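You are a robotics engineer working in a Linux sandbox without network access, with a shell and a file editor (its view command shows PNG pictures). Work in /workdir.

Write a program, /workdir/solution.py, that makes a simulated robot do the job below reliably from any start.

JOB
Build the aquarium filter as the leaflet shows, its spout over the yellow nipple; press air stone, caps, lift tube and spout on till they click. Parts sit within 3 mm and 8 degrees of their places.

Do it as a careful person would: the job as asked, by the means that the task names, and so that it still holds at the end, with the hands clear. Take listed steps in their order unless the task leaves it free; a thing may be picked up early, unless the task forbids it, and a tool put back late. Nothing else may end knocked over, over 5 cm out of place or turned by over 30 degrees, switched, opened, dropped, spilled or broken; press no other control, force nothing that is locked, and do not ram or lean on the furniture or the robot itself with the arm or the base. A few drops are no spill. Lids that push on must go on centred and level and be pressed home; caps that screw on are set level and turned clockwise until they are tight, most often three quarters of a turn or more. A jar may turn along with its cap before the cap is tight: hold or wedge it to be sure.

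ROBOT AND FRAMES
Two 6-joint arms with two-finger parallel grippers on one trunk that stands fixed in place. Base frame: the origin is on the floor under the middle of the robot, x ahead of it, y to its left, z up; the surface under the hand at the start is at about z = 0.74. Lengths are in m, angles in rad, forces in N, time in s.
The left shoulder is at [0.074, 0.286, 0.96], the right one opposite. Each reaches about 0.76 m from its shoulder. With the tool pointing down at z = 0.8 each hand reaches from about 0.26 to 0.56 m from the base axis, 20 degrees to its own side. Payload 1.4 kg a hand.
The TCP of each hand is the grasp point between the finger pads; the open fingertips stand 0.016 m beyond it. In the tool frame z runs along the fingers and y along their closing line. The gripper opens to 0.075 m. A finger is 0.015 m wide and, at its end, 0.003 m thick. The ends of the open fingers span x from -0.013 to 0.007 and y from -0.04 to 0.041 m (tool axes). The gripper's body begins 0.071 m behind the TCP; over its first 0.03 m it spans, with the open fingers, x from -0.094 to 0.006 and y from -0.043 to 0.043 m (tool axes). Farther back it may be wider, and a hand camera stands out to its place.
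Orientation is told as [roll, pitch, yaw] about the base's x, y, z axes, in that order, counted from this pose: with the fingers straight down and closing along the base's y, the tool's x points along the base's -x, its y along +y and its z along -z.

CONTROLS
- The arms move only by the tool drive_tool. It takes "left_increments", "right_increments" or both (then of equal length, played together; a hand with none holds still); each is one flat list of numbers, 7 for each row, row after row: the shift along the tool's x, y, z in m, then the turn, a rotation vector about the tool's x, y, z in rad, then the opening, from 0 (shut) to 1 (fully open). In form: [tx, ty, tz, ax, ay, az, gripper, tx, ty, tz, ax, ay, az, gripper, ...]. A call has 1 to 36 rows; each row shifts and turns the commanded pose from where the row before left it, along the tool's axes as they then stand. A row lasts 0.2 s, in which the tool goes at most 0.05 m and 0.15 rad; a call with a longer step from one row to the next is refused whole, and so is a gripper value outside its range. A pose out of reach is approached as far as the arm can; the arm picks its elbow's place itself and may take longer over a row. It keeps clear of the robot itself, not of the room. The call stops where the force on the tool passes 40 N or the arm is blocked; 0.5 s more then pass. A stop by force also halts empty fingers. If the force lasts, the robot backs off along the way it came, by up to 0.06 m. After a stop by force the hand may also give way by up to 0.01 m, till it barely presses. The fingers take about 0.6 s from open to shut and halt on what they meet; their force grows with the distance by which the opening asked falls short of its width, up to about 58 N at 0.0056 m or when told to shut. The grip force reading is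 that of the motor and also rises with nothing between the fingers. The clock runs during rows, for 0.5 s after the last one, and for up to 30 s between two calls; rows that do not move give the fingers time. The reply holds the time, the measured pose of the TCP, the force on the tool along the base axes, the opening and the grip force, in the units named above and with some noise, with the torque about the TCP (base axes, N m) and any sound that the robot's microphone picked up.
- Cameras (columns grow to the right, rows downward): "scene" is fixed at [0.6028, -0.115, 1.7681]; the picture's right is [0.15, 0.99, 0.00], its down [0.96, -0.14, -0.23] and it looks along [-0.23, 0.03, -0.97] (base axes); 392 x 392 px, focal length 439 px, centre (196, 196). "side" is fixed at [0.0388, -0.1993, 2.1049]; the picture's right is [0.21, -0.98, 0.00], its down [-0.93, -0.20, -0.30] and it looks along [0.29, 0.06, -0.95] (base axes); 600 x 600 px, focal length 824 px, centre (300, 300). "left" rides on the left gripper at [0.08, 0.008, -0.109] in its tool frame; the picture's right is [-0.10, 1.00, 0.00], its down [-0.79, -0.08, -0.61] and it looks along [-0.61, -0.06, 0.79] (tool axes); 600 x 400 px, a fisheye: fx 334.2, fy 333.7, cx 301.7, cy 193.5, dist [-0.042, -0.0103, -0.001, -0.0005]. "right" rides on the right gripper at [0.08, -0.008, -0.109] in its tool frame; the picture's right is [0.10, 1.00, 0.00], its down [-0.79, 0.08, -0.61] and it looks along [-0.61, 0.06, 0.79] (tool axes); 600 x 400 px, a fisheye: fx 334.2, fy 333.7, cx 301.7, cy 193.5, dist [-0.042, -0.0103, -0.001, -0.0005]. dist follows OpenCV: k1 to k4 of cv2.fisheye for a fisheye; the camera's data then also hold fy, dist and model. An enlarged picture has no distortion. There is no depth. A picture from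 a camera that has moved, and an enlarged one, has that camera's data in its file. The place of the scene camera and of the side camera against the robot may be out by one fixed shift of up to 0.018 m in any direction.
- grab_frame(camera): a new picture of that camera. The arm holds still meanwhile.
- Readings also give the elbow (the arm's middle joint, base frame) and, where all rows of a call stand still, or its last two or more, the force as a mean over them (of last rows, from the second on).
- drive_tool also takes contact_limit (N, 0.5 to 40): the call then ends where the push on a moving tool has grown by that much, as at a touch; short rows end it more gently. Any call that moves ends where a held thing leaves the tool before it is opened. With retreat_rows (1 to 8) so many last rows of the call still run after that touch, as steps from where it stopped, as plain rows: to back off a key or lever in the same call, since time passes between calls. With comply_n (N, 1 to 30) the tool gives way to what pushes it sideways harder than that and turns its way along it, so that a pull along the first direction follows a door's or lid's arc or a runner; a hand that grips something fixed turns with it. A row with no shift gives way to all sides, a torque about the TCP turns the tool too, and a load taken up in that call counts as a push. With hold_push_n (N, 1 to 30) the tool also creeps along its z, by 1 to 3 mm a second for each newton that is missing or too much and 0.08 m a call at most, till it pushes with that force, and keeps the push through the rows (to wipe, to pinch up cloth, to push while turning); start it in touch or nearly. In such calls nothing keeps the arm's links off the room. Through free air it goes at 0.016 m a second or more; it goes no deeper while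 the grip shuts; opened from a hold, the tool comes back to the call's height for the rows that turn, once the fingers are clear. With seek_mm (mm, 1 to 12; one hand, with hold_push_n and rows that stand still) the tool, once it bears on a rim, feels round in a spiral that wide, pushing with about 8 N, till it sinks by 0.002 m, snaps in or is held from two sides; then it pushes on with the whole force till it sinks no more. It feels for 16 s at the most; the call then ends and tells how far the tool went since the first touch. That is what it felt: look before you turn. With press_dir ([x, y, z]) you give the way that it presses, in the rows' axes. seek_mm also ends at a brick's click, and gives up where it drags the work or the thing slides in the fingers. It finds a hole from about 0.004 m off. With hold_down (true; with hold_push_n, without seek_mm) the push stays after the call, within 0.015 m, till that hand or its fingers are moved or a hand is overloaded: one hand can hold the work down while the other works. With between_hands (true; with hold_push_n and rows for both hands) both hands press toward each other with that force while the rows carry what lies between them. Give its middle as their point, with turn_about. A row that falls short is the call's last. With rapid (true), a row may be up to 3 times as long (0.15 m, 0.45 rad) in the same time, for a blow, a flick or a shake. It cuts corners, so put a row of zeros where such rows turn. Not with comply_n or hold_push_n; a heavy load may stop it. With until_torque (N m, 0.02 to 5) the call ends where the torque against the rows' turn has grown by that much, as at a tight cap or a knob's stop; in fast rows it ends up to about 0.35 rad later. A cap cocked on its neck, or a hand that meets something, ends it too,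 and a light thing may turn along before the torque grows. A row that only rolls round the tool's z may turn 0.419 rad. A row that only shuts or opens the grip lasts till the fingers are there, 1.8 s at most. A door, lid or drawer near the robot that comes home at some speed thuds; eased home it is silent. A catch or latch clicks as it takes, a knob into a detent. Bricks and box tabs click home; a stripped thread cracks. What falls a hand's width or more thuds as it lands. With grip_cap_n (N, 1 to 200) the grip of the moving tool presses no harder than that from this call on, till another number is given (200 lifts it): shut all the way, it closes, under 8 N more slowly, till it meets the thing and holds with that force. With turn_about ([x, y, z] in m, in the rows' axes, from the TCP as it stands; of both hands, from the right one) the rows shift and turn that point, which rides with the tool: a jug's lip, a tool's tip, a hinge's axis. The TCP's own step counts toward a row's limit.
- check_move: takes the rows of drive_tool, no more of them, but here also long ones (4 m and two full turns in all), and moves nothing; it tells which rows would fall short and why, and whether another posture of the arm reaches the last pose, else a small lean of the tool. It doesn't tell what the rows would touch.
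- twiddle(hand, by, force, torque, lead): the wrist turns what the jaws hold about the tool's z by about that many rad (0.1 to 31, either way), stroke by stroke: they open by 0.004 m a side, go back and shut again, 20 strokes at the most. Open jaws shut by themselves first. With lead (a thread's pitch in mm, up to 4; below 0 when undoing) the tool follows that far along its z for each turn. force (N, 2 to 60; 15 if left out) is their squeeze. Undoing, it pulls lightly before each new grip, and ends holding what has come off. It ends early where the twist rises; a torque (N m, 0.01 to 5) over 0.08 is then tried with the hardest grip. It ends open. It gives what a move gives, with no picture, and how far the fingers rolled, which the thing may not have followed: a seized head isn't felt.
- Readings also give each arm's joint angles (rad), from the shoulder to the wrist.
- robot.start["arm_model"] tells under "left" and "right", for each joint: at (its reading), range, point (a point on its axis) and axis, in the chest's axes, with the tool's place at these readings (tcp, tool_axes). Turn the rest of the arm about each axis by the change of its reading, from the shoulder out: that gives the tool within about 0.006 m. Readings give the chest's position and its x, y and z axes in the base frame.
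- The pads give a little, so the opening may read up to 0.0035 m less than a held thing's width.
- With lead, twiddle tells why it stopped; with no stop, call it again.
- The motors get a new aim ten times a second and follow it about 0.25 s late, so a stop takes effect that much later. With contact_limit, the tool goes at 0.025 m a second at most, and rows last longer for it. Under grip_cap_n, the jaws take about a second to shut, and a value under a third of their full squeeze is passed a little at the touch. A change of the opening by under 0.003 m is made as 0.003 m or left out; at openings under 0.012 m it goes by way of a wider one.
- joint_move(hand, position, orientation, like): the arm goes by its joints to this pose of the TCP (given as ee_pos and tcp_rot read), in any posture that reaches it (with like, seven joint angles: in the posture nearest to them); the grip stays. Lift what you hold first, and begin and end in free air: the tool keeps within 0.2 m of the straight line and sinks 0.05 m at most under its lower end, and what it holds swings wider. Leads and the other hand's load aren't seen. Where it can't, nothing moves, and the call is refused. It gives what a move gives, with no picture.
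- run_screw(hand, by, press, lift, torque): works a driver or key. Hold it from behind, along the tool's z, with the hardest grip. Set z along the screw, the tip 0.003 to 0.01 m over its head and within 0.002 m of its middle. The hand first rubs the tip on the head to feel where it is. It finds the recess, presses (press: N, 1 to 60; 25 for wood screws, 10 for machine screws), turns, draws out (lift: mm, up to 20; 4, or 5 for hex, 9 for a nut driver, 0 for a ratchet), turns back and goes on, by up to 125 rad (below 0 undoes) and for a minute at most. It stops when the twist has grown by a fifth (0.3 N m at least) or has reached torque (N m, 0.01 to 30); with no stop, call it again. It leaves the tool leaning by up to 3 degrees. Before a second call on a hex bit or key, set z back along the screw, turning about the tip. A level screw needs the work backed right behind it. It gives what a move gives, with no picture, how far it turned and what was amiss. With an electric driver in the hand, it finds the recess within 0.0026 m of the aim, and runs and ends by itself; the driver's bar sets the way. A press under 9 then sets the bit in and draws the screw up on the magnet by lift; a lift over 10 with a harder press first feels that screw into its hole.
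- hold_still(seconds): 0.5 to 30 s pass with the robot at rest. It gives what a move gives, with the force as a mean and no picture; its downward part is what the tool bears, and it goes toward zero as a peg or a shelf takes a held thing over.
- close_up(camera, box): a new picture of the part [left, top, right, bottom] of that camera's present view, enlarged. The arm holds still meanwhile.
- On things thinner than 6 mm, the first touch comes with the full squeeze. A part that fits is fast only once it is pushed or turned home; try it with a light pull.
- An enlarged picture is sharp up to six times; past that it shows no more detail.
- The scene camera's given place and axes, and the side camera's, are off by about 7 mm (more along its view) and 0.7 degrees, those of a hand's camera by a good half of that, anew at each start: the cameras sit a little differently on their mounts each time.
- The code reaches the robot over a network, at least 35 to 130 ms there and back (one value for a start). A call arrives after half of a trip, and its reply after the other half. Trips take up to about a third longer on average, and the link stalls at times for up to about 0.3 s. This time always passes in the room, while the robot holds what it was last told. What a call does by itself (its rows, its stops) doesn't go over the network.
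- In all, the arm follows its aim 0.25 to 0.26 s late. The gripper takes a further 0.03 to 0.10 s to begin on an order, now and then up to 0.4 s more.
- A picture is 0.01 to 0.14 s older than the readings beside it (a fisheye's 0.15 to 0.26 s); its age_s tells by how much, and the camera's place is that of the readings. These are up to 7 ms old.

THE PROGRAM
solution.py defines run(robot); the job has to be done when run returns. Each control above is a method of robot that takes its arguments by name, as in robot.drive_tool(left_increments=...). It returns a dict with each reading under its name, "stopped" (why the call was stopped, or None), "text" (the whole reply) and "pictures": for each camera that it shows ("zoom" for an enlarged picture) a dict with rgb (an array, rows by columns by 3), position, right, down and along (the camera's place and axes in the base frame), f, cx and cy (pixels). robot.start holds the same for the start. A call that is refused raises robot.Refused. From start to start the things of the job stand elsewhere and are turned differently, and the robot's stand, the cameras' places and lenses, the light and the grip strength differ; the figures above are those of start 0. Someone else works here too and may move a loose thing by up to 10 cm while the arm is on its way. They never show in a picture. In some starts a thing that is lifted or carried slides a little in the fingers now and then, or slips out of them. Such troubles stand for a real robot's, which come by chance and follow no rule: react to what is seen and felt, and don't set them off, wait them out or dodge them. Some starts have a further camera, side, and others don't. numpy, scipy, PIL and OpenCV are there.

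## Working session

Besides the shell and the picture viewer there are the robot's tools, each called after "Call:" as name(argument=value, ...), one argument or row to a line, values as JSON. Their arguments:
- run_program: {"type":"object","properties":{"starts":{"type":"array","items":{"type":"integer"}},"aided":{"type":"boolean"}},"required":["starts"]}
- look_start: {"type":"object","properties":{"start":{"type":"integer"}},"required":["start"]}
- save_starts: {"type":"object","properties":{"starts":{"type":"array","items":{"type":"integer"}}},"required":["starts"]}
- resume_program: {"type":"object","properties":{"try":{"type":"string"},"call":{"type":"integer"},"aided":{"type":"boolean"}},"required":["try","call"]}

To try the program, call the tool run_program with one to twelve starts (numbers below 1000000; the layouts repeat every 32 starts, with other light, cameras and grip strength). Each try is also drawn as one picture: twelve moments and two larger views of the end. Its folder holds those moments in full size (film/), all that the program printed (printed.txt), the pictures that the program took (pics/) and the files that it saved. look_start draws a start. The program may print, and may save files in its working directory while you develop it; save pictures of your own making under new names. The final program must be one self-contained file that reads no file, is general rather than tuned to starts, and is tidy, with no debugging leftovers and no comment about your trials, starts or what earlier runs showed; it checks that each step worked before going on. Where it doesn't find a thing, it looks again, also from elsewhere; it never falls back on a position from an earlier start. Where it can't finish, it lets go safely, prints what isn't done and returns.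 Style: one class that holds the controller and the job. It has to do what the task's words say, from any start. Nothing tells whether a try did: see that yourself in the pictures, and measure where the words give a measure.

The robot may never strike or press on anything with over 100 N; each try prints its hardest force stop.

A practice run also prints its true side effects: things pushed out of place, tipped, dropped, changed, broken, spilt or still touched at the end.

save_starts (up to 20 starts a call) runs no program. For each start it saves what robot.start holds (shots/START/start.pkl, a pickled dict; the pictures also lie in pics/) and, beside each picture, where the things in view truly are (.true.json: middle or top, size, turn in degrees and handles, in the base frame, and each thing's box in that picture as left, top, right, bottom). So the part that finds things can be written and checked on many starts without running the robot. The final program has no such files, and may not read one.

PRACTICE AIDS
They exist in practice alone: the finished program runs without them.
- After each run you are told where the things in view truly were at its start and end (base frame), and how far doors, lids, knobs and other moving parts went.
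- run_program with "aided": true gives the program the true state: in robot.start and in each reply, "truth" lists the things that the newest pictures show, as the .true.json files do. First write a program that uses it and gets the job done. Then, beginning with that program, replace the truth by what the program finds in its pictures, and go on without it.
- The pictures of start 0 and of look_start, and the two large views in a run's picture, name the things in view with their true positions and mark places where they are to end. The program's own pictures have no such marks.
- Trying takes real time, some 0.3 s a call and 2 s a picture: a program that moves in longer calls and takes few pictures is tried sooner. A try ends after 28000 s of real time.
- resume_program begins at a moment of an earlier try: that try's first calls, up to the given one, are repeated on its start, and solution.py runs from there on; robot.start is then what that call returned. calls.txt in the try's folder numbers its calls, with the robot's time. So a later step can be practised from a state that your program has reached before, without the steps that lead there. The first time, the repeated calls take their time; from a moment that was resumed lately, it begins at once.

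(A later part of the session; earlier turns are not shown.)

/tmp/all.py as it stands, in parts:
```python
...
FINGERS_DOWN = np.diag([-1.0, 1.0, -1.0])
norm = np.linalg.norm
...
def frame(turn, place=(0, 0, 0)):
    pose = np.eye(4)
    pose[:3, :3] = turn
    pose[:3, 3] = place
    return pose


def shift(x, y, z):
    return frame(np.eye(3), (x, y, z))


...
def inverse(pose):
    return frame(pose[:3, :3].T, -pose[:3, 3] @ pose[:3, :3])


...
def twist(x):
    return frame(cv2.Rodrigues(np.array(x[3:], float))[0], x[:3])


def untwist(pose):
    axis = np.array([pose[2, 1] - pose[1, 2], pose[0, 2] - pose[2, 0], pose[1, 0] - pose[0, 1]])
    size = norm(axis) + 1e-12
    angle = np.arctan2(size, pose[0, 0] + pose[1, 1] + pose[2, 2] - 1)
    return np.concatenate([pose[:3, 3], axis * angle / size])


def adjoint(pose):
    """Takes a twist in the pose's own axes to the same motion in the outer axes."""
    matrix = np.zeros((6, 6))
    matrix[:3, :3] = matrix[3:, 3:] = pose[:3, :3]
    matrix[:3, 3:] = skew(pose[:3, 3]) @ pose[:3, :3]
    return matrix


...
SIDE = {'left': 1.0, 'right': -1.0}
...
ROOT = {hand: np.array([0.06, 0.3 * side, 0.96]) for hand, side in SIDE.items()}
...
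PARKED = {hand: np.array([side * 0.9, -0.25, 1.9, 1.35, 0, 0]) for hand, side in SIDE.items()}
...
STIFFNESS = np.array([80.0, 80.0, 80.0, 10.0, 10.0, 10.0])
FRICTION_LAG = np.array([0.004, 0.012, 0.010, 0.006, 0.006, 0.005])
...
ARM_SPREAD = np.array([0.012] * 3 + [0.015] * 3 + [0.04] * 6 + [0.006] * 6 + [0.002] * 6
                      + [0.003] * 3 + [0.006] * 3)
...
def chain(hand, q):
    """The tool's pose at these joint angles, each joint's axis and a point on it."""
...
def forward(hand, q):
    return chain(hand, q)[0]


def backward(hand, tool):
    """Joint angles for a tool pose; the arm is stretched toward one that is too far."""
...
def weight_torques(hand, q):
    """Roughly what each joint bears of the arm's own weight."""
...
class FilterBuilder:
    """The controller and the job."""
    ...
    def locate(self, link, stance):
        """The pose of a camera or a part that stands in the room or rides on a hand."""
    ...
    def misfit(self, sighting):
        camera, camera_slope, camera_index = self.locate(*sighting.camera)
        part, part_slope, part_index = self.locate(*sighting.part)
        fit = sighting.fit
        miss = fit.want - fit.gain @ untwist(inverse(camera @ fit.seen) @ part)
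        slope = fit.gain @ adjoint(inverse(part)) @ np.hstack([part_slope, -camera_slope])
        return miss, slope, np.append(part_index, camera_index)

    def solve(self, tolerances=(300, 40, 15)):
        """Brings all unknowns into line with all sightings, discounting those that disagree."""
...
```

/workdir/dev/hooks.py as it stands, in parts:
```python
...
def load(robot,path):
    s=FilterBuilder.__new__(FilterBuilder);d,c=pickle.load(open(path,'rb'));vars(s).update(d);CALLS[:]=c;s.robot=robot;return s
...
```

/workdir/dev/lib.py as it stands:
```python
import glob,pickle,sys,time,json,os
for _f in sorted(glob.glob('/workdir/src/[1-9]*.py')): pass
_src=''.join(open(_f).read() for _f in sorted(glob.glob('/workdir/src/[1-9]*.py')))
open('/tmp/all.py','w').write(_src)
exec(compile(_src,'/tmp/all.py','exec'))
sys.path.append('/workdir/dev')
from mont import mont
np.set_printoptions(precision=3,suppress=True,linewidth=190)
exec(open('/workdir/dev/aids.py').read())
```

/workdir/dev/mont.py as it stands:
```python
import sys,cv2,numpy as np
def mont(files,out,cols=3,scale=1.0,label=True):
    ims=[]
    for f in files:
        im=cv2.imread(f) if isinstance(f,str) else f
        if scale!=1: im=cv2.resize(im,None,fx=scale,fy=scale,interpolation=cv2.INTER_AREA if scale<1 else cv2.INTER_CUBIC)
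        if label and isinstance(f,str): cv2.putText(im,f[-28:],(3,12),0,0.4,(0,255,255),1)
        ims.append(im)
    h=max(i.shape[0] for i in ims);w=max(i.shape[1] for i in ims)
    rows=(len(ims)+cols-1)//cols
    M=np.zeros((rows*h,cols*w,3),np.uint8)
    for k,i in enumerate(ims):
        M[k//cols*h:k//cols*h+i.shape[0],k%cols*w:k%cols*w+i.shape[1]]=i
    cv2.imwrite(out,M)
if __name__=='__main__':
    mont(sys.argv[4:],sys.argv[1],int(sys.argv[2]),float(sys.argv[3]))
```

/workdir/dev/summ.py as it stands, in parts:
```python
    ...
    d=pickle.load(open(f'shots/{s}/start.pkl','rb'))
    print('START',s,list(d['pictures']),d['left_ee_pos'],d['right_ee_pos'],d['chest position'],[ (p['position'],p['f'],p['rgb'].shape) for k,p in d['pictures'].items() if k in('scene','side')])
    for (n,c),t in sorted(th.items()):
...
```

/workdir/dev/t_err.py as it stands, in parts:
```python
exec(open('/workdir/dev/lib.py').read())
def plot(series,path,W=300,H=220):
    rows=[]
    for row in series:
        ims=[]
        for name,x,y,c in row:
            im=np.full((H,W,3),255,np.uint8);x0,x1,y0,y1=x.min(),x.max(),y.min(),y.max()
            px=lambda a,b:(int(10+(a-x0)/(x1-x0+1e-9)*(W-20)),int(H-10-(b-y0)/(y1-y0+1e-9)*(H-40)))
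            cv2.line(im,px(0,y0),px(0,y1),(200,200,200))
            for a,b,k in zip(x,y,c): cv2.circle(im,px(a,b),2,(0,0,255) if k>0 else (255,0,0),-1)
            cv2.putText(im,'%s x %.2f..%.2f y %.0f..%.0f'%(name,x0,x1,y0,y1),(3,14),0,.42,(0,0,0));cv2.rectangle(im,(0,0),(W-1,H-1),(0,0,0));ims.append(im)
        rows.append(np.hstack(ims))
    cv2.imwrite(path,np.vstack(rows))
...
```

View /tmp/err.png

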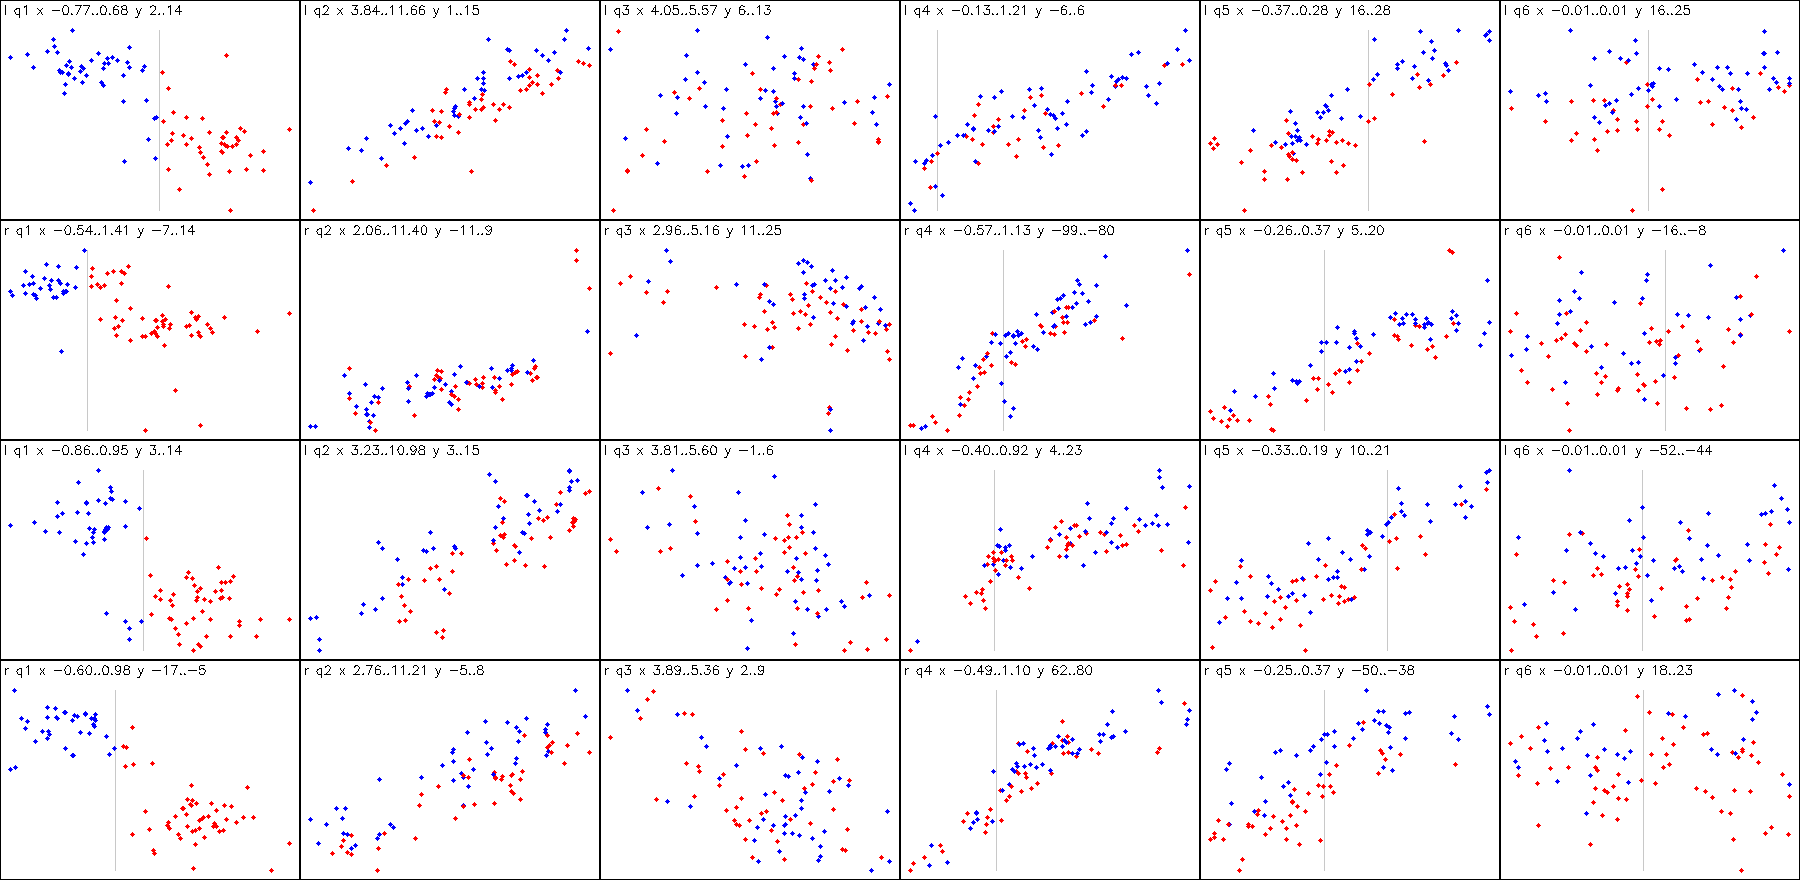

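```bash
cd /workdir && cat > dev/t_err2.py <<'E'
exec(open('/workdir/dev/lib.py').read())
if not os.path.exists('/tmp/err2.pkl'):
  D={}
  for st in (0,21):
    B=FilterBuilder.__new__(FilterBuilder);vars(B).update(pickle.load(open(f'runs/011_start{st}/ck_end.pkl','rb'))[0])
    R={};f=open(f'runs/011_start{st}/replies.pkl','rb')
    try:
        while 1: x=pickle.load(f);R[x[0]]=x
    except EOFError: pass
    for i,p in enumerate(B.priors):
        if p.shape==(6,6) and np.allclose(p,p[0,0]*np.eye(6)): B.priors[i]=np.eye(6)/.01**2
    B.solve((100,30,15,15))
    for h in SIDE:
        vs={}
        for s in B.sightings:
            if s.camera[1] and s.camera[1].hand==h and hasattr(s.camera[1],'aim'): vs.setdefault(id(s.camera[1]),[]).append(s)
        L=[]
        for ss in vs.values():
            s=ss[0].camera[1];T=B.locate(*ss[0].camera)[0];H=np.zeros((6,6))
            for x in ss:
                m,sl,_=B.misfit(x);J=x.fit.gain@adjoint(inverse(B.locate(*x.part)[0])@T);H+=J.T@J/(1+m@m/15)
            L.append(dict(q=s.q,aim=s.aim,T=T,mount=ss[0].camera[0].pose,H=H,n=len(ss),call=s.call,rep=R[s.call][3]))
        D[st,h]=L
  pickle.dump(D,open('/tmp/err2.pkl','wb'))
D=pickle.load(open('/tmp/err2.pkl','rb'))
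def fit(h,L,feat,train,slack=.001):
    F=[feat(h,d) for d in L];sp=np.concatenate([ARM_SPREAD[:6],ARM_SPREAD[-6:],F[0][1]]);x=np.zeros(len(sp))
    for it in range(4):
        N=np.diag(sp**-2);r=-N@x;res=[];chis=[];ld=0
        for i,(d,(C,_)) in enumerate(zip(L,F)):
            M=shift(*ROOT[h])@twist(x[:6])@shift(*-ROOT[h]);T,ax,pt=chain(h,d['q']+C@x[12:]);Jq=adjoint(M)@np.hstack([np.cross(pt,ax),ax]).T
            cam=M@T@d['mount']@twist(x[6:12]);A=adjoint(inverse(cam));e=untwist(inverse(cam)@d['T'])
            J=np.hstack([A@adjoint(shift(*ROOT[h])),np.eye(6),A@Jq@C]);S=np.linalg.inv(d['H'])+A@Jq@Jq.T@A.T*slack**2;W=np.linalg.inv(S);chi=e@W@e
            if i in train: w=1/(1+chi/20);N+=w*J.T@W@J;r+=w*J.T@W@e
            res.append(np.r_[(d['T']@inverse(cam)@M@T-M@T)[:3,3],np.linalg.solve(A@Jq,e)]*1e3);chis.append(chi)
        x=x+np.linalg.solve(N,r)
    return x,np.array(res),np.array(chis)
def f0(h,d): return np.hstack([np.eye(6),np.diag(weight_torques(h,d['q'])),np.diag(np.tanh((d['aim']-d['q'])/.002))]),ARM_SPREAD[6:24]
def mk(k,t0,old=False):
    def f(h,d):
        t=weight_torques(h,d['q'])-k*STIFFNESS*(d['aim']-d['q'])
        return np.hstack([np.eye(6),np.diag(t),np.diag(np.tanh(t/t0))]+[np.diag(np.tanh((d['aim']-d['q'])/.002))]*old),np.r_[ARM_SPREAD[6:18],[.003]*(6+6*old)]
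    return f
if __name__=='__main__':
  for name,f in [('old',f0)]+[((k,a,b,o),mk(k,np.array([a]*3+[b]*3),o)) for k,a,b,o in[(1,.15,.02,0),(1,.15,.06,0),(1,.15,.15,0),(1,.3,.3,0),(1,.15,.06,1),(1,.15,.15,1),(0,.15,.1,1)]]:
    o=[]
    for (st,h),L in D.items():
        x,res,chi=fit(h,L,f,range(90));o.append((np.median(chi),*np.percentile(norm(res[:,:3],axis=1),[50,90])))
    print(name,np.array(o).T.round(2).tolist())
E
python3 dev/t_err2.py
```

```text
old [[3.27, 3.24, 3.5, 4.02], [0.71, 0.69, 0.84, 0.79], [1.38, 1.8, 1.4, 1.15]]
(1, 0.15, 0.02, 0) [[2.95, 3.47, 3.52, 3.22], [0.72, 0.67, 0.83, 0.72], [1.33, 1.47, 1.39, 1.3]]
(1, 0.15, 0.06, 0) [[2.9, 3.35, 3.46, 3.2], [0.73, 0.64, 0.82, 0.7], [1.34, 1.45, 1.41, 1.3]]
(1, 0.15, 0.15, 0) [[3.12, 3.45, 3.52, 3.44], [0.75, 0.63, 0.8, 0.72], [1.35, 1.44, 1.42, 1.21]]
(1, 0.3, 0.3, 0) [[3.14, 3.4, 3.69, 3.43], [0.75, 0.67, 0.82, 0.75], [1.33, 1.5, 1.39, 1.2]]
(1, 0.15, 0.06, 1) [[2.75, 3.36, 3.41, 3.13], [0.7, 0.66, 0.8, 0.69], [1.33, 1.38, 1.37, 1.24]]
(1, 0.15, 0.15, 1) [[2.84, 3.37, 3.44, 3.17], [0.73, 0.64, 0.82, 0.7], [1.33, 1.38, 1.38, 1.13]]
(0, 0.15, 0.1, 1) [[2.69, 2.73, 3.55, 3.0], [0.69, 0.67, 0.76, 0.69], [1.39, 1.88, 1.34, 1.11]]
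```

```bash
cd /workdir && cat > dev/t_err3.py <<'E'
__name__='x'
exec(open('/workdir/dev/t_err2.py').read())
src=open('dev/t_err.py').read();exec(src[src.index('def plot'):src.index('S=[];D')])
def f1(h,d):
    t=weight_torques(h,d['q'])
    return np.hstack([np.eye(6),np.diag(t)]),ARM_SPREAD[6:18]
S=[];S2=[]
for (st,h),L in D.items():
    x,res,chi=fit(h,L,f1,range(90),.002);good=np.array([d['n']>=6 for d in L])
    Q=np.array([d['q'] for d in L]);lead=np.array([d['aim']-d['q'] for d in L]);dq=np.diff(Q,axis=0,prepend=Q[:1]);g=good&(chi<20)
    S.append([('q%d lead'%(j+1),lead[g,j]*1e3,res[g,3+j],dq[g,j]) for j in range(6)])
    x,res,chi=fit(h,L,mk(1,np.array([.15]*3+[.06]*3),1),range(90))
    S2.append([('q%d'%(j+1),Q[g,j],res[g,3+j],dq[g,j]) for j in range(6)])
    print(st,h,x*1e3);print([(d['call'],d['n'],round(c),r[:3].round(1).tolist()) for d,c,r in zip(L,chi,res) if norm(r[:3])>2.2])
plot(S+S2,'/tmp/err.png',280,150)
E
python3 dev/t_err3.py
```

```text
0 left [ -0.742   0.852  -1.542   0.68  -21.888   1.352  -1.148   3.433  -4.838   1.578   2.987   3.501   9.614   3.311   6.885  -2.881  23.461  23.055   1.557   1.011   0.443   4.41    8.459
   3.512   1.288   0.019   0.039   1.492   1.967   2.088  -1.008   0.209  -0.007   0.165   0.479   0.958]
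[(132, 10, 21, [-2.1, -1.2, 0.1]), (196, 9, 20, [2.2, 1.8, -0.1])]
0 right [-17.28    0.473   1.437  -4.055  -9.525   1.184   0.865   0.557  -8.594  -3.068  -0.875  -1.34    8.42   -8.361  14.111 -88.432   9.66  -11.987   2.788   0.633   0.155   6.437   4.029
   2.462   0.268  -0.047   0.079   0.709   2.47    2.064  -1.219   0.459  -0.307   0.016   0.193   0.864]
[(412, 10, 178, [3.6, -3.5, -3.5]), (414, 11, 149, [3.1, -3.4, -3.0]), (416, 9, 322, [9.0, -4.0, 0.7]), (418, 9, 365, [9.5, -4.7, -2.1])]
21 left [ -5.099   5.001  -2.791   2.846 -19.549   1.296  -2.007  -1.596  -3.821   7.591  -5.182  -4.016   9.221   5.77   -1.44   13.221  16.735 -47.265  -1.219   0.696   0.27    4.086   7.06
   2.503   1.452   0.032  -0.008   1.097   1.728   0.779  -1.631  -0.178  -0.211   0.205   0.425  -0.063]
[(213, 6, 31, [-2.3, -1.5, -0.2])]
21 right [ 11.883  -0.719  -4.541  -0.526 -10.442  -1.556  -1.136  -0.861   4.188  -2.934   2.002   2.88  -11.063  -1.088   3.213  67.686 -43.401  20.65    0.69    0.725   0.008   4.974   4.207
   2.153   1.596  -0.006   0.018   2.364   1.461   1.393  -1.393  -0.168  -0.244   0.407  -0.288   0.776]
[]
```

View /tmp/err.png

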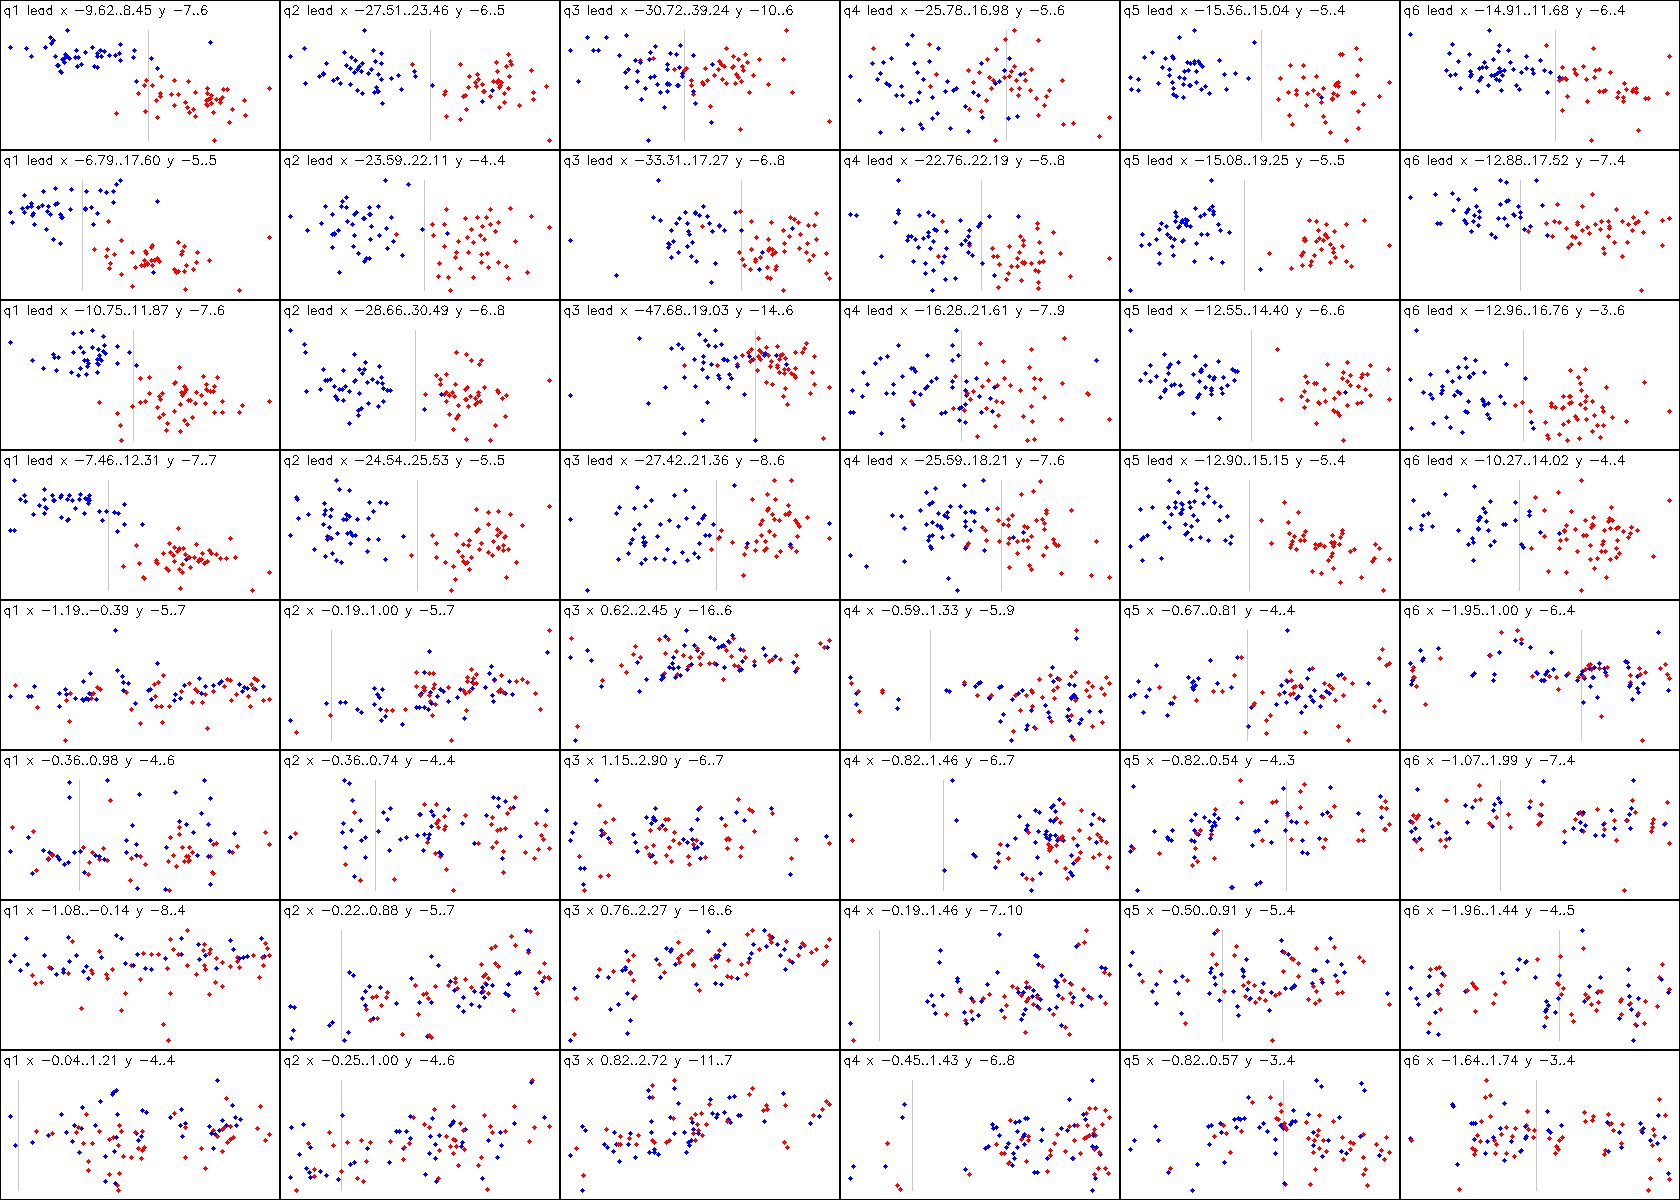

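```bash
cd /workdir && cat > dev/t_err4.py <<'E'
__name__='x'
exec(open('/workdir/dev/t_err2.py').read())
src=open('dev/t_err.py').read();exec(src[src.index('def plot'):src.index('S=[];D')])
for d in D[0,'right'][-6:]: print(d['call'],d['q'],(d['aim']-d['q'])*1e3,d['rep']['right_contact_force'],d['rep']['left_contact_force'],d['rep']['chest position'],d['rep']['right_ee_pos'])
S=[]
for (st,h),L in D.items():
    Q=np.array([d['q'] for d in L]);lead=np.array([d['aim']-d['q'] for d in L]);dq=np.diff(Q,axis=0,prepend=Q[:1])
    S.append([('q%d lead'%(j+1),np.arange(45.),lead[1::2,j]*1e3,dq[1::2,j]) for j in range(6)])
    for d,x in zip(L,dq): d['dir']=np.sign(x)
    print(st,h,'fk',np.std([forward(h,d['q'])[:3,3]-d['rep'][h+'_ee_pos'] for d in L],0)*1e3,'mount',np.std([untwist(inverse(L[0]['mount'])@d['mount']) for d in L],0)*1e3)
plot(S,'/tmp/err.png',280,150)
def mk2(extra):
    def f(h,d):
        g=weight_torques(h,d['q']);q=d['q'];t=g-d['dir']*FRICTION_LAG*STIFFNESS*extra.get('k',1)
        C=[np.eye(6),np.diag(t),np.diag(np.tanh(t/extra.get('w',.06)))];sp=[ARM_SPREAD[6:18],[.003]*6]
        if 'scale' in extra: C.append(np.diag(q-PARKED[h]*[0,0,1,0,0,0]));sp.append([.004]*6)
        if 'sq' in extra: C.append(np.diag(np.cos(q-PARKED[h]*[0,0,1,0,0,0])));sp.append([.004]*6)
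        if 'len' in extra:
            T,ax,pt=chain(h,q);J=np.hstack([np.cross(pt,ax),ax]).T
            u=np.array([pt[1]-pt[0],pt[2]-pt[1],pt[3]-pt[2],pt[4]-pt[3],ax[1]]);u/=norm(u,axis=1)[:,None]
            C.append(np.linalg.solve(J,np.vstack([u.T,0*u.T])));sp.append([.002]*5)
        return np.hstack(C),np.concatenate(sp)
    return f
for ex in[{},{'k':.5},{'k':.5,'w':.03},{'k':.5,'w':.1},{'k':.5,'scale':1},{'k':.5,'len':1},{'k':.5,'scale':1,'sq':1}]:
    o=[];xs=[]
    for (st,h),L in D.items():
        x,res,chi=fit(h,L[1::2],mk2(ex),range(90));o.append((np.median(chi),*np.percentile(norm(res[:,:3],axis=1),[50,90])));xs.append(x)
    print(ex,np.array(o).T.round(2).tolist())
    if len(ex)==2 and 'w' not in ex: print((np.array(xs)[:,[4,*range(18,len(x))]]*1e3).round(1))
E
python3 dev/t_err4.py
```

```text
Traceback (most recent call last):
  File "/workdir/dev/t_err4.py", line 4, in <module>
    for d in D[0,'right'][-6:]: print(d['call'],d['q'],(d['aim']-d['q'])*1e3,d['rep']['right_contact_force'],d['rep']['left_contact_force'],d['rep']['chest position'],d['rep']['right_ee_pos'])
                                                                             ~~~~~~~~^^^^^^^^^^^^^^^^^^^^^^^
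KeyError: 'right_contact_force'
```

View /tmp/err.png

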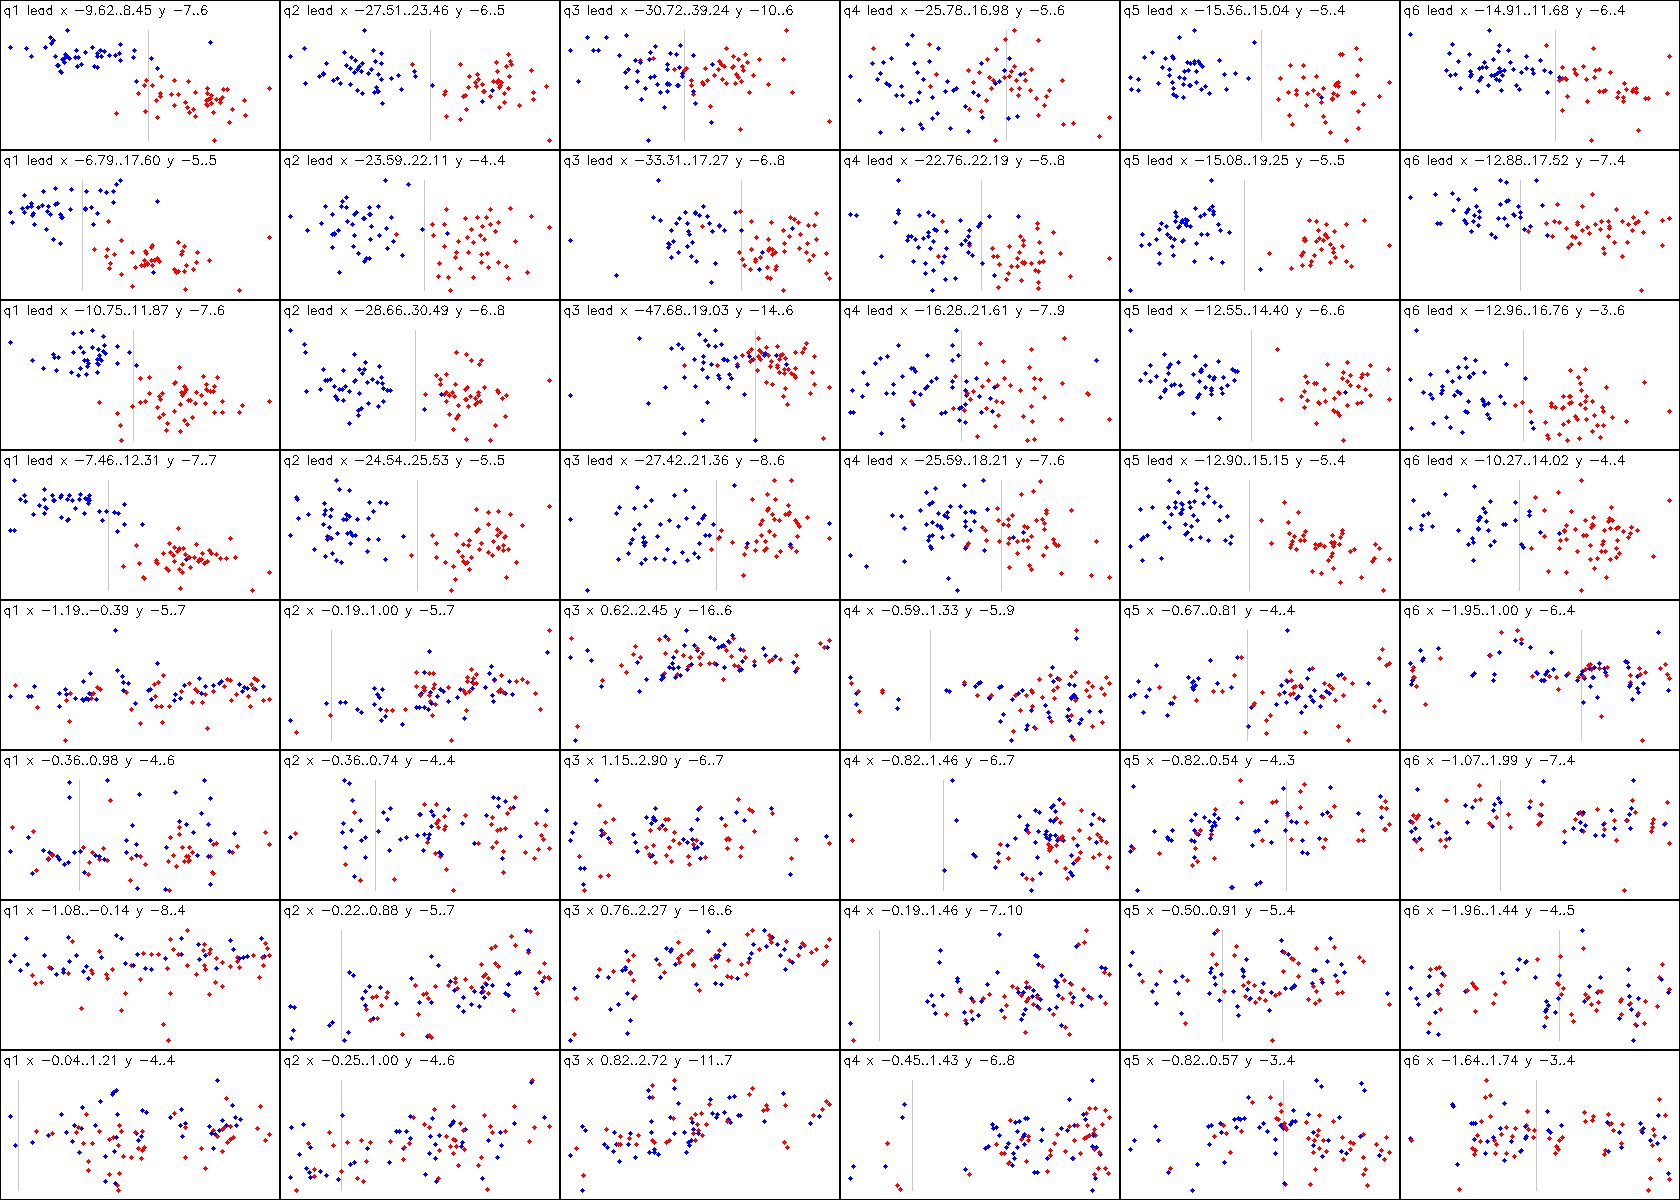

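```bash
cd /workdir && rm /tmp/err2.pkl && sed -i 's/rep=R\[s.call\]\[3\]/rep=R[s.call-1][3]/' dev/t_err2.py && python3 dev/t_err4.py; python3 - <<'E'
import pickle
f=open('/workdir/runs/011_start0/replies.pkl','rb')
for i in range(101): x=pickle.load(f); y=x if x[1]=='drive_tool' else None if i==0 else y
print(x[1],x[3]) if x[1]!='drive_tool' else print(pickle.load(f)[3]);print(y[3]['text'])
E
```

```text
408 [ 0.027  0.701  1.162  1.423 -0.354 -1.018] [-4.448  7.763 -6.225  2.13  -7.705 -2.864] [-4.6, 0.4, -1.2] [2.9, 1.8, 1.2] [-0.0, -0.0001, 0.9601] [0.4436, -0.2671, 0.9114]
410 [ 0.047  0.719  1.146  1.397 -0.375 -0.997] [ 3.682  8.665 -5.535 -7.872 -8.988  5.661] [-5.1, -0.2, -1.0] [2.4, 2.2, 2.3] [-0.0, -0.0001, 0.9601] [0.4513, -0.255, 0.9075]
412 [-0.077  0.939  0.808  1.373 -0.355 -0.251] [-2.311  1.494  6.454 -5.799  8.218  9.892] [-7.5, 1.3, -1.9] [3.3, 1.7, 1.8] [-0.0, -0.0001, 0.9601] [0.5095, -0.2871, 0.8974]
414 [-0.059  0.944  0.838  1.354 -0.342 -0.264] [ 7.589 12.78   4.775 -5.832 11.676 -6.164] [0.1, -0.3, 1.9] [1.9, 1.4, 1.4] [-0.0, -0.0001, 0.9601] [0.5067, -0.2813, 0.8875]
416 [ 0.455  1.026  0.621  1.45  -0.581  1.705] [ 9.826 -7.001 -3.718 -4.23   8.301 15.239] [11.8, 4.4, 1.6] [1.4, 1.8, 1.6] [-0.0, -0.0001, 0.9601] [0.4612, 0.0382, 0.9496]
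418 [ 0.481  1.046  0.634  1.431 -0.562  1.688] [ 4.982 10.005 -1.239 -4.573  7.728 -0.9  ] [-7.4, -3.3, -1.7] [2.4, 2.0, 0.5] [-0.0, -0.0001, 0.9601] [0.4534, 0.0472, 0.9339]
0 left fk [0.019 0.02  0.017] mount [0.186 0.166 0.188 1.099 1.09  1.038]
0 right fk [0.022 0.021 0.023] mount [0.145 0.149 0.23  1.452 1.561 1.326]
21 left fk [0.02  0.018 0.016] mount [0.158 0.212 0.205 1.089 0.902 0.821]
21 right fk [0.019 0.02  0.017] mount [0.142 0.162 0.156 0.854 1.148 1.069]
{} [[2.54, 2.08, 3.13, 3.01], [0.65, 0.6, 0.72, 0.72], [1.0, 1.08, 1.21, 1.02]]
{'k': 0.5} [[2.26, 1.97, 2.95, 2.31], [0.71, 0.59, 0.78, 0.67], [1.0, 1.09, 1.34, 1.06]]
{'k': 0.5, 'w': 0.03} [[2.38, 2.15, 2.88, 2.1], [0.69, 0.61, 0.78, 0.69], [1.0, 1.1, 1.33, 1.07]]
{'k': 0.5, 'w': 0.1} [[2.18, 1.91, 2.95, 2.64], [0.71, 0.57, 0.77, 0.68], [0.99, 1.08, 1.34, 1.08]]
{'k': 0.5, 'scale': 1} [[1.64, 2.19, 1.46, 1.46], [0.53, 0.52, 0.5, 0.47], [0.82, 1.05, 1.02, 0.88]]
[[-22.3   1.7   1.9   1.1   4.3   7.7   0.5   2.6  -0.    0.    1.3   1.9   1.8   1.4  -1.7   4.8   1.1  -0.1  -0.5]
 [-10.1   1.8   0.3   0.5   6.5   4.2   0.5   2.7  -0.    0.1   1.1   2.    2.1  -0.4   3.3   1.5   1.5  -1.1  -0.3]
 [-19.5   1.6   2.    0.5   5.7   5.7   0.6   2.5  -0.   -0.    1.4   2.1   2.    2.3  -3.    5.6   3.6   0.9  -0.7]
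 [-10.9   1.8   1.8   0.7   4.9   5.5   0.4   2.7  -0.   -0.    2.2   2.5   1.3   1.4  -2.    5.3   2.    1.7  -0. ]]
{'k': 0.5, 'len': 1} [[1.5, 2.27, 1.67, 1.34], [0.56, 0.53, 0.53, 0.5], [0.89, 1.01, 1.17, 0.87]]
[[-22.7   1.7   1.    0.9   4.9   8.1   0.5   2.6   0.    0.    1.1   2.1   1.9   0.3   1.1   0.8  -0.1   0.2]
 [ -9.8   1.8   0.7   0.7   6.4   4.7   0.5   2.7  -0.    0.1   1.    2.1   2.1  -1.2   0.5   0.9   0.9  -0.1]
 [-20.2   1.6   1.    0.8   4.5   4.9   0.6   2.5   0.   -0.    1.4   2.1   2.   -0.1   1.2   1.4   0.3  -0.1]
 [-10.9   1.8   1.1   0.8   6.5   1.3   0.3   2.7  -0.    0.    2.1   2.7   1.1  -0.7   0.9   1.8   0.9  -0.6]]
{'k': 0.5, 'scale': 1, 'sq': 1} [[1.66, 2.18, 1.48, 1.44], [0.53, 0.52, 0.51, 0.49], [0.83, 1.03, 1.0, 0.86]]
{'stopped': None, 'text': 'taken', 'taken': '', 'truth': [{'name': 'green media cup', 'centre': [0.549, 0.071, 0.758], 'size': [0.056, 0.056, 0.036], 'yaw': -92.0, 'tilt': 0, 'foot_top_z': [0.74, 0.776]}, {'name': 'ceramic filter ring', 'centre': [0.341, 0.164, 0.752], 'size': [0.046, 0.046, 0.025], 'yaw': 55.0, 'tilt': 0, 'foot_top_z': [0.74, 0.765]}, {'name': 'green cup lid', 'centre': [0.599, 0.232, 0.747], 'size': [0.056, 0.056, 0.014], 'yaw': -97.0, 'tilt': 0, 'foot_top_z': [0.74, 0.754]}, {'name': 'coarse black sponge', 'centre': [0.383, -0.101, 0.757], 'size': [0.056, 0.056, 0.035], 'yaw': -92.0, 'tilt': 0, 'foot_top_z': [0.74, 0.775]}, {'name': 'fine blue sponge', 'centre': [0.465, 0.075, 0.752], 'size': [0.056, 0.056, 0.025], 'yaw': -55.0, 'tilt': 0, 'foot_top_z': [0.74, 0.765]}, {'name': 'green media cup', 'centre': [0.36, -0.417, 0.758], 'size': [0.056, 0.056, 0.036], 'yaw': -64.0, 'tilt': 0, 'foot_top_z': [0.74, 0.776]}, {'name': 'ceramic filter ring', 'centre': [0.593, -0.179, 0.752], 'size': [0.046, 0.046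, 0.025], 'yaw': -88.0, 'tilt': 0, 'foot_top_z': [0.74, 0.765]}, {'name': 'green cup lid', 'centre': [0.27, 0.076, 0.747], 'size': [0.056, 0.056, 0.014], 'yaw': -74.0, 'tilt': 0, 'foot_top_z': [0.74, 0.754]}, {'name': 'coarse black sponge', 'centre': [0.315, -0.214, 0.757], 'size': [0.056, 0.056, 0.035], 'yaw': 158.0, 'tilt': 0, 'foot_top_z': [0.74, 0.775]}, {'name': 'fine blue sponge', 'centre': [0.333, -0.306, 0.752], 'size': [0.056, 0.056, 0.025], 'yaw': -83.0, 'tilt': 0, 'foot_top_z': [0.74, 0.765]}, {'name': 'black end cap', 'centre': [0.36, 0.028, 0.748], 'size': [0.027, 0.027, 0.017], 'yaw': -26.0, 'tilt': 0, 'foot_top_z': [0.74, 0.757]}, {'name': 'black end cap', 'centre': [0.584, -0.241, 0.748], 'size': [0.027, 0.027, 0.017], 'yaw': -56.0, 'tilt': 0, 'foot_top_z': [0.74, 0.757]}, {'name': 'blue air stone', 'centre': [0.405, -0.324, 0.747], 'size': [0.014, 0.014, 0.029], 'yaw': 0.0, 'tilt': 90, 'foot_top_z': [0.74, 0.754]}, {'name': 'clear lift tube', 'centre': [0.49, -0.309, 0.755], 'size': [0.034, 0.034, 0.145], 'yaw': -75.0, 'tilt': 92, 'foot_top_z': [0.736, 0.774]}, {'name': 'green outlet spout', 'centre': [0.575, -0.345, 0.755], 'size': [0.033, 0.052, 0.042], 'yaw': 158.0, 'tilt': 90, 'foot_top_z': [0.734, 0.775]}, {'name': 'weighted filter base', 'centre': [0.48, -0.11, 0.81], 'size': [0.19, 0.08, 0.14], 'yaw': -90.0, 'tilt': 0, 'foot_top_z': [0.74, 0.879]}], 'pictures': {'left': {'position': array([0.3613, 0.0385, 0.9972]), 'right': array([0.9977, 0.0595, 0.0353]), 'down': array([ 0.0022, -0.5368,  0.8438]), 'along': array([ 0.0691, -0.8416, -0.5356]), 'f': 334.2, 'cx': 301.7, 'cy': 193.5, 'fy': 333.7, 'dist': array([-0.042 , -0.0103, -0.001 , -0.0005]), 'model': 'fisheye', 'age_s': 0.188}}}
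time: 125.8
left_ee_pos: [0.3701, -0.075, 0.9226]
left_tcp_rot: [0.0, -0.349, -1.417]
left_contact_force: [2.0, -1.9, -0.1]
left_ft_torque: [-0.01, -0.08, -0.02]
left_gripper_width: 0.0749
left_finger_force: 0.2
left_joint angles: [0.862, 0.747, 0.0, 1.021, 1.073, 1.389, -0.527]
left_elbow: [0.1899, 0.1479, 1.1541]
right_ee_pos: [0.1762, -0.45, 1.0075]
right_tcp_rot: [-0.016, -0.128, -0.902]
right_contact_force: [1.2, 0.2, -1.8]
right_ft_torque: [-0.05, 0.0, -0.03]
right_gripper_width: 0.0749
right_finger_force: 0.0
right_joint angles: [-0.899, -0.257, 0.0, 1.923, 1.346, 1.587, 0.002]
right_elbow: [0.031, -0.2629, 1.215]
left joints allow a turn about the tool's z of: [1.571, -2.618]
chest position: [-0.0, -0.0001, 0.9601]
chest axes: [[1.0, 0.0, 0.0], [0.0, 1.0, 0.0], [0.0, 0.0, 1.0]]
```

```bash
cd /workdir && cat > /tmp/t.py <<'E'
__name__='x'
exec(open('/workdir/dev/t_err2.py').read())
for (st,h),L in D.items():
    M=[inverse(frame(Rotation.from_euler('xyz',d['rep'][h+'_tcp_rot']).as_matrix()@FINGERS_DOWN,d['rep'][h+'_ee_pos']))@forward(h,d['q'])@d['mount'] for d in L]
    print(np.std([untwist(inverse(M[0])@m) for m in M],0)*1e3, np.std([inverse(m)[:3,3] for m in M],0)*1e3)
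x,res,chi=fit('right',D[0,'right'],mk(1,np.array([.15]*3+[.06]*3),1),range(86));print(res[-8:].round(1))
E
python3 /tmp/t.py
```

```text
[0.222 0.196 0.192 1.31  1.161 0.91 ] [0.228 0.222 0.192]
[0.166 0.166 0.238 1.565 1.766 1.208] [0.258 0.266 0.238]
[0.178 0.233 0.212 1.085 0.913 0.782] [0.174 0.263 0.212]
[0.182 0.171 0.16  0.914 1.232 0.948] [0.197 0.171 0.161]
[[ -0.9  -0.7  -0.7   1.2  -2.5   7.   -2.3   1.3   2.7]
 [  0.   -0.4  -0.1   0.   -1.6   3.8  -2.9   1.8   0.1]
 [  0.1  -1.1  -0.2  -2.3   0.3   0.4   0.    0.5  -2.1]
 [ -0.3  -1.3  -0.2  -2.6   1.   -0.7   2.5   0.9  -2.2]
 [  3.7  -3.5  -3.6  -7.4  26.5 -33.9   9.5  -0.8   0.9]
 [  3.2  -3.5  -3.1  -7.1  24.3 -32.   10.5   0.1   0. ]
 [  9.2  -4.1   0.6 -14.1  33.9 -67.5  26.2   3.1  -3.1]
 [  9.6  -4.7  -2.3 -15.9  37.  -62.7  24.2   3.1  -3.9]]
```

View /tmp/err.png

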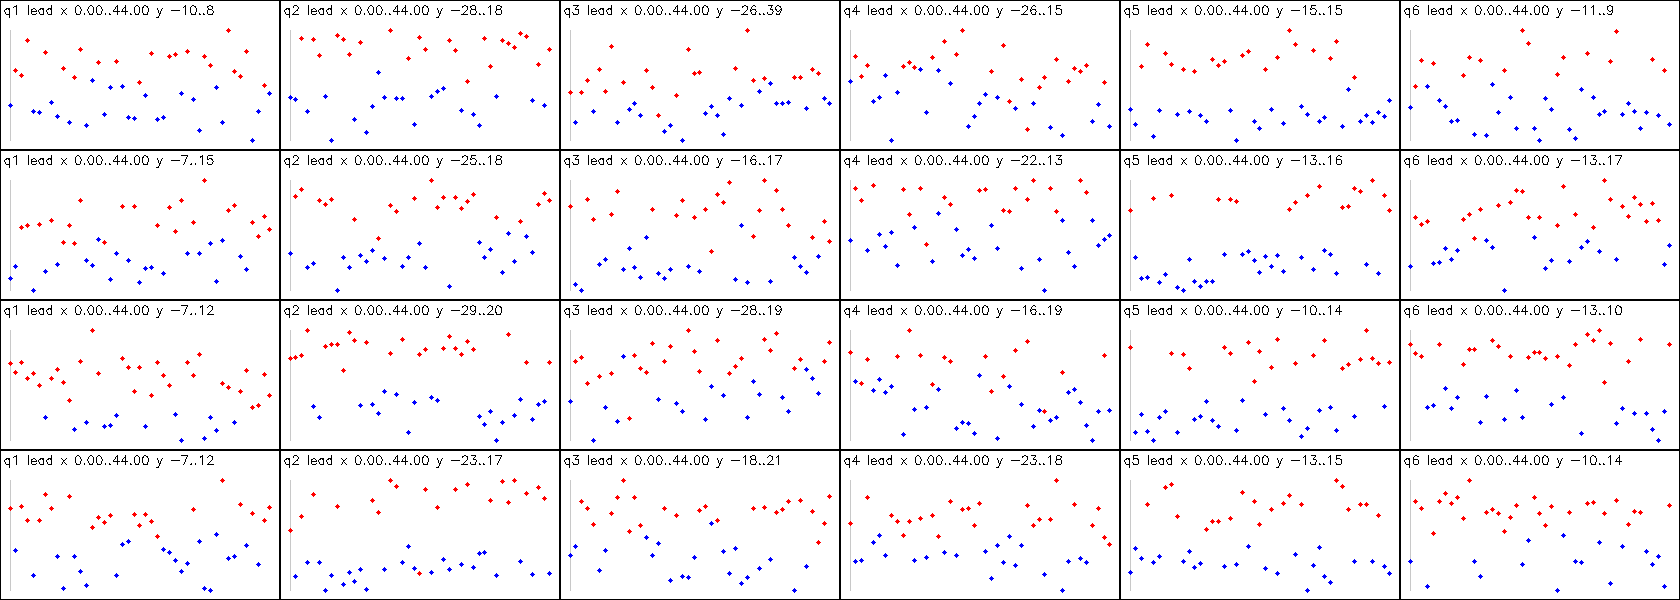

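```bash
cd /workdir && cat > /tmp/t.py <<'E'
src=open('/workdir/dev/t_err4.py').read()
import io,contextlib
with contextlib.redirect_stdout(io.StringIO()): exec(src[:src.index('for ex in')])
for (st,h),L in D.items():
    M=L[0]['mount'];X=np.array([untwist(inverse(M)@d['mount']) for d in L]);M=M@twist(X.mean(0));dq=[]
    for d in L:
        d['M']=M;d['x']=untwist(inverse(M)@d['mount']);dq.append(backward(h,forward(h,d['q'])@d['mount']@inverse(M))-d['q'])
    dq=np.array(dq)*1e3;dirs=np.array([d['dir'] for d in L]);print(M[:3].round(5).tolist());print('dq sd',dq[0::2].std(0),dq[1::2].std(0),'creep',(dq*dirs)[0::2].mean(0),(dq*dirs)[1::2].mean(0))
for a in (1,.5,0):
    o=[]
    for (st,h),L in D.items():
        for d in L: d['mount']=d['M']@twist(a*d['x'])
        x,res,chi=fit(h,L[1::2],mk2({'k':.5,'len':1}),range(90),.0005);o.append((np.median(chi),*np.percentile(norm(res[:,:3],axis=1),[50,90])))
    print(a,np.array(o).T.round(2).tolist())
E
python3 /tmp/t.py
```

```text
[[-0.09995, -0.78659, -0.60933, 0.08109], [0.99499, -0.07942, -0.06069, 0.00874], [-0.00065, -0.61234, 0.79059, -0.10923]]
dq sd [0.531 1.176 1.704 1.594 0.933 0.928] [0.533 0.796 1.231 1.55  1.061 0.983] creep [ 0.02   0.067 -0.1   -0.148  0.003 -0.005] [ 0.051 -0.181  0.089  0.259 -0.104 -0.002]
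[[0.09605, -0.78659, -0.60996, 0.07973], [0.99538, 0.07554, 0.05933, -0.00822], [-0.00059, -0.61284, 0.79021, -0.10849]]
dq sd [0.576 0.886 1.709 1.369 1.459 0.731] [0.694 0.883 1.155 1.605 1.37  0.89 ] creep [-0.178 -0.201  0.085  0.111 -0.072 -0.031] [ 0.157 -0.135  0.177  0.574  0.272  0.057]
[[-0.09566, -0.78721, -0.60922, 0.08113], [0.99541, -0.07549, -0.05875, 0.00873], [0.00026, -0.61205, 0.79082, -0.10917]]
dq sd [0.466 0.779 1.334 1.219 0.718 0.77 ] [0.634 1.208 1.102 0.939 0.745 0.76 ] creep [ 0.061 -0.09  -0.028  0.255  0.041 -0.074] [-0.01   0.156  0.149  0.314 -0.148  0.   ]
[[0.09895, -0.78733, -0.60854, 0.07979], [0.99509, 0.07828, 0.06051, -0.0082], [-1e-05, -0.61154, 0.79121, -0.1085]]
dq sd [0.483 0.71  1.066 1.006 1.152 0.727] [0.455 0.683 1.087 1.147 1.097 0.702] creep [-0.045 -0.005  0.266 -0.272 -0.221 -0.212] [-0.013 -0.039 -0.067 -0.083 -0.133  0.049]
1 [[2.86, 5.02, 2.94, 3.69], [0.54, 0.56, 0.55, 0.5], [0.88, 0.99, 1.12, 0.89]]
0.5 [[2.96, 4.66, 3.65, 3.37], [0.48, 0.54, 0.49, 0.51], [0.8, 0.95, 0.99, 0.85]]
0 [[3.78, 6.21, 4.11, 4.29], [0.48, 0.57, 0.49, 0.44], [0.83, 0.93, 1.01, 0.82]]
```

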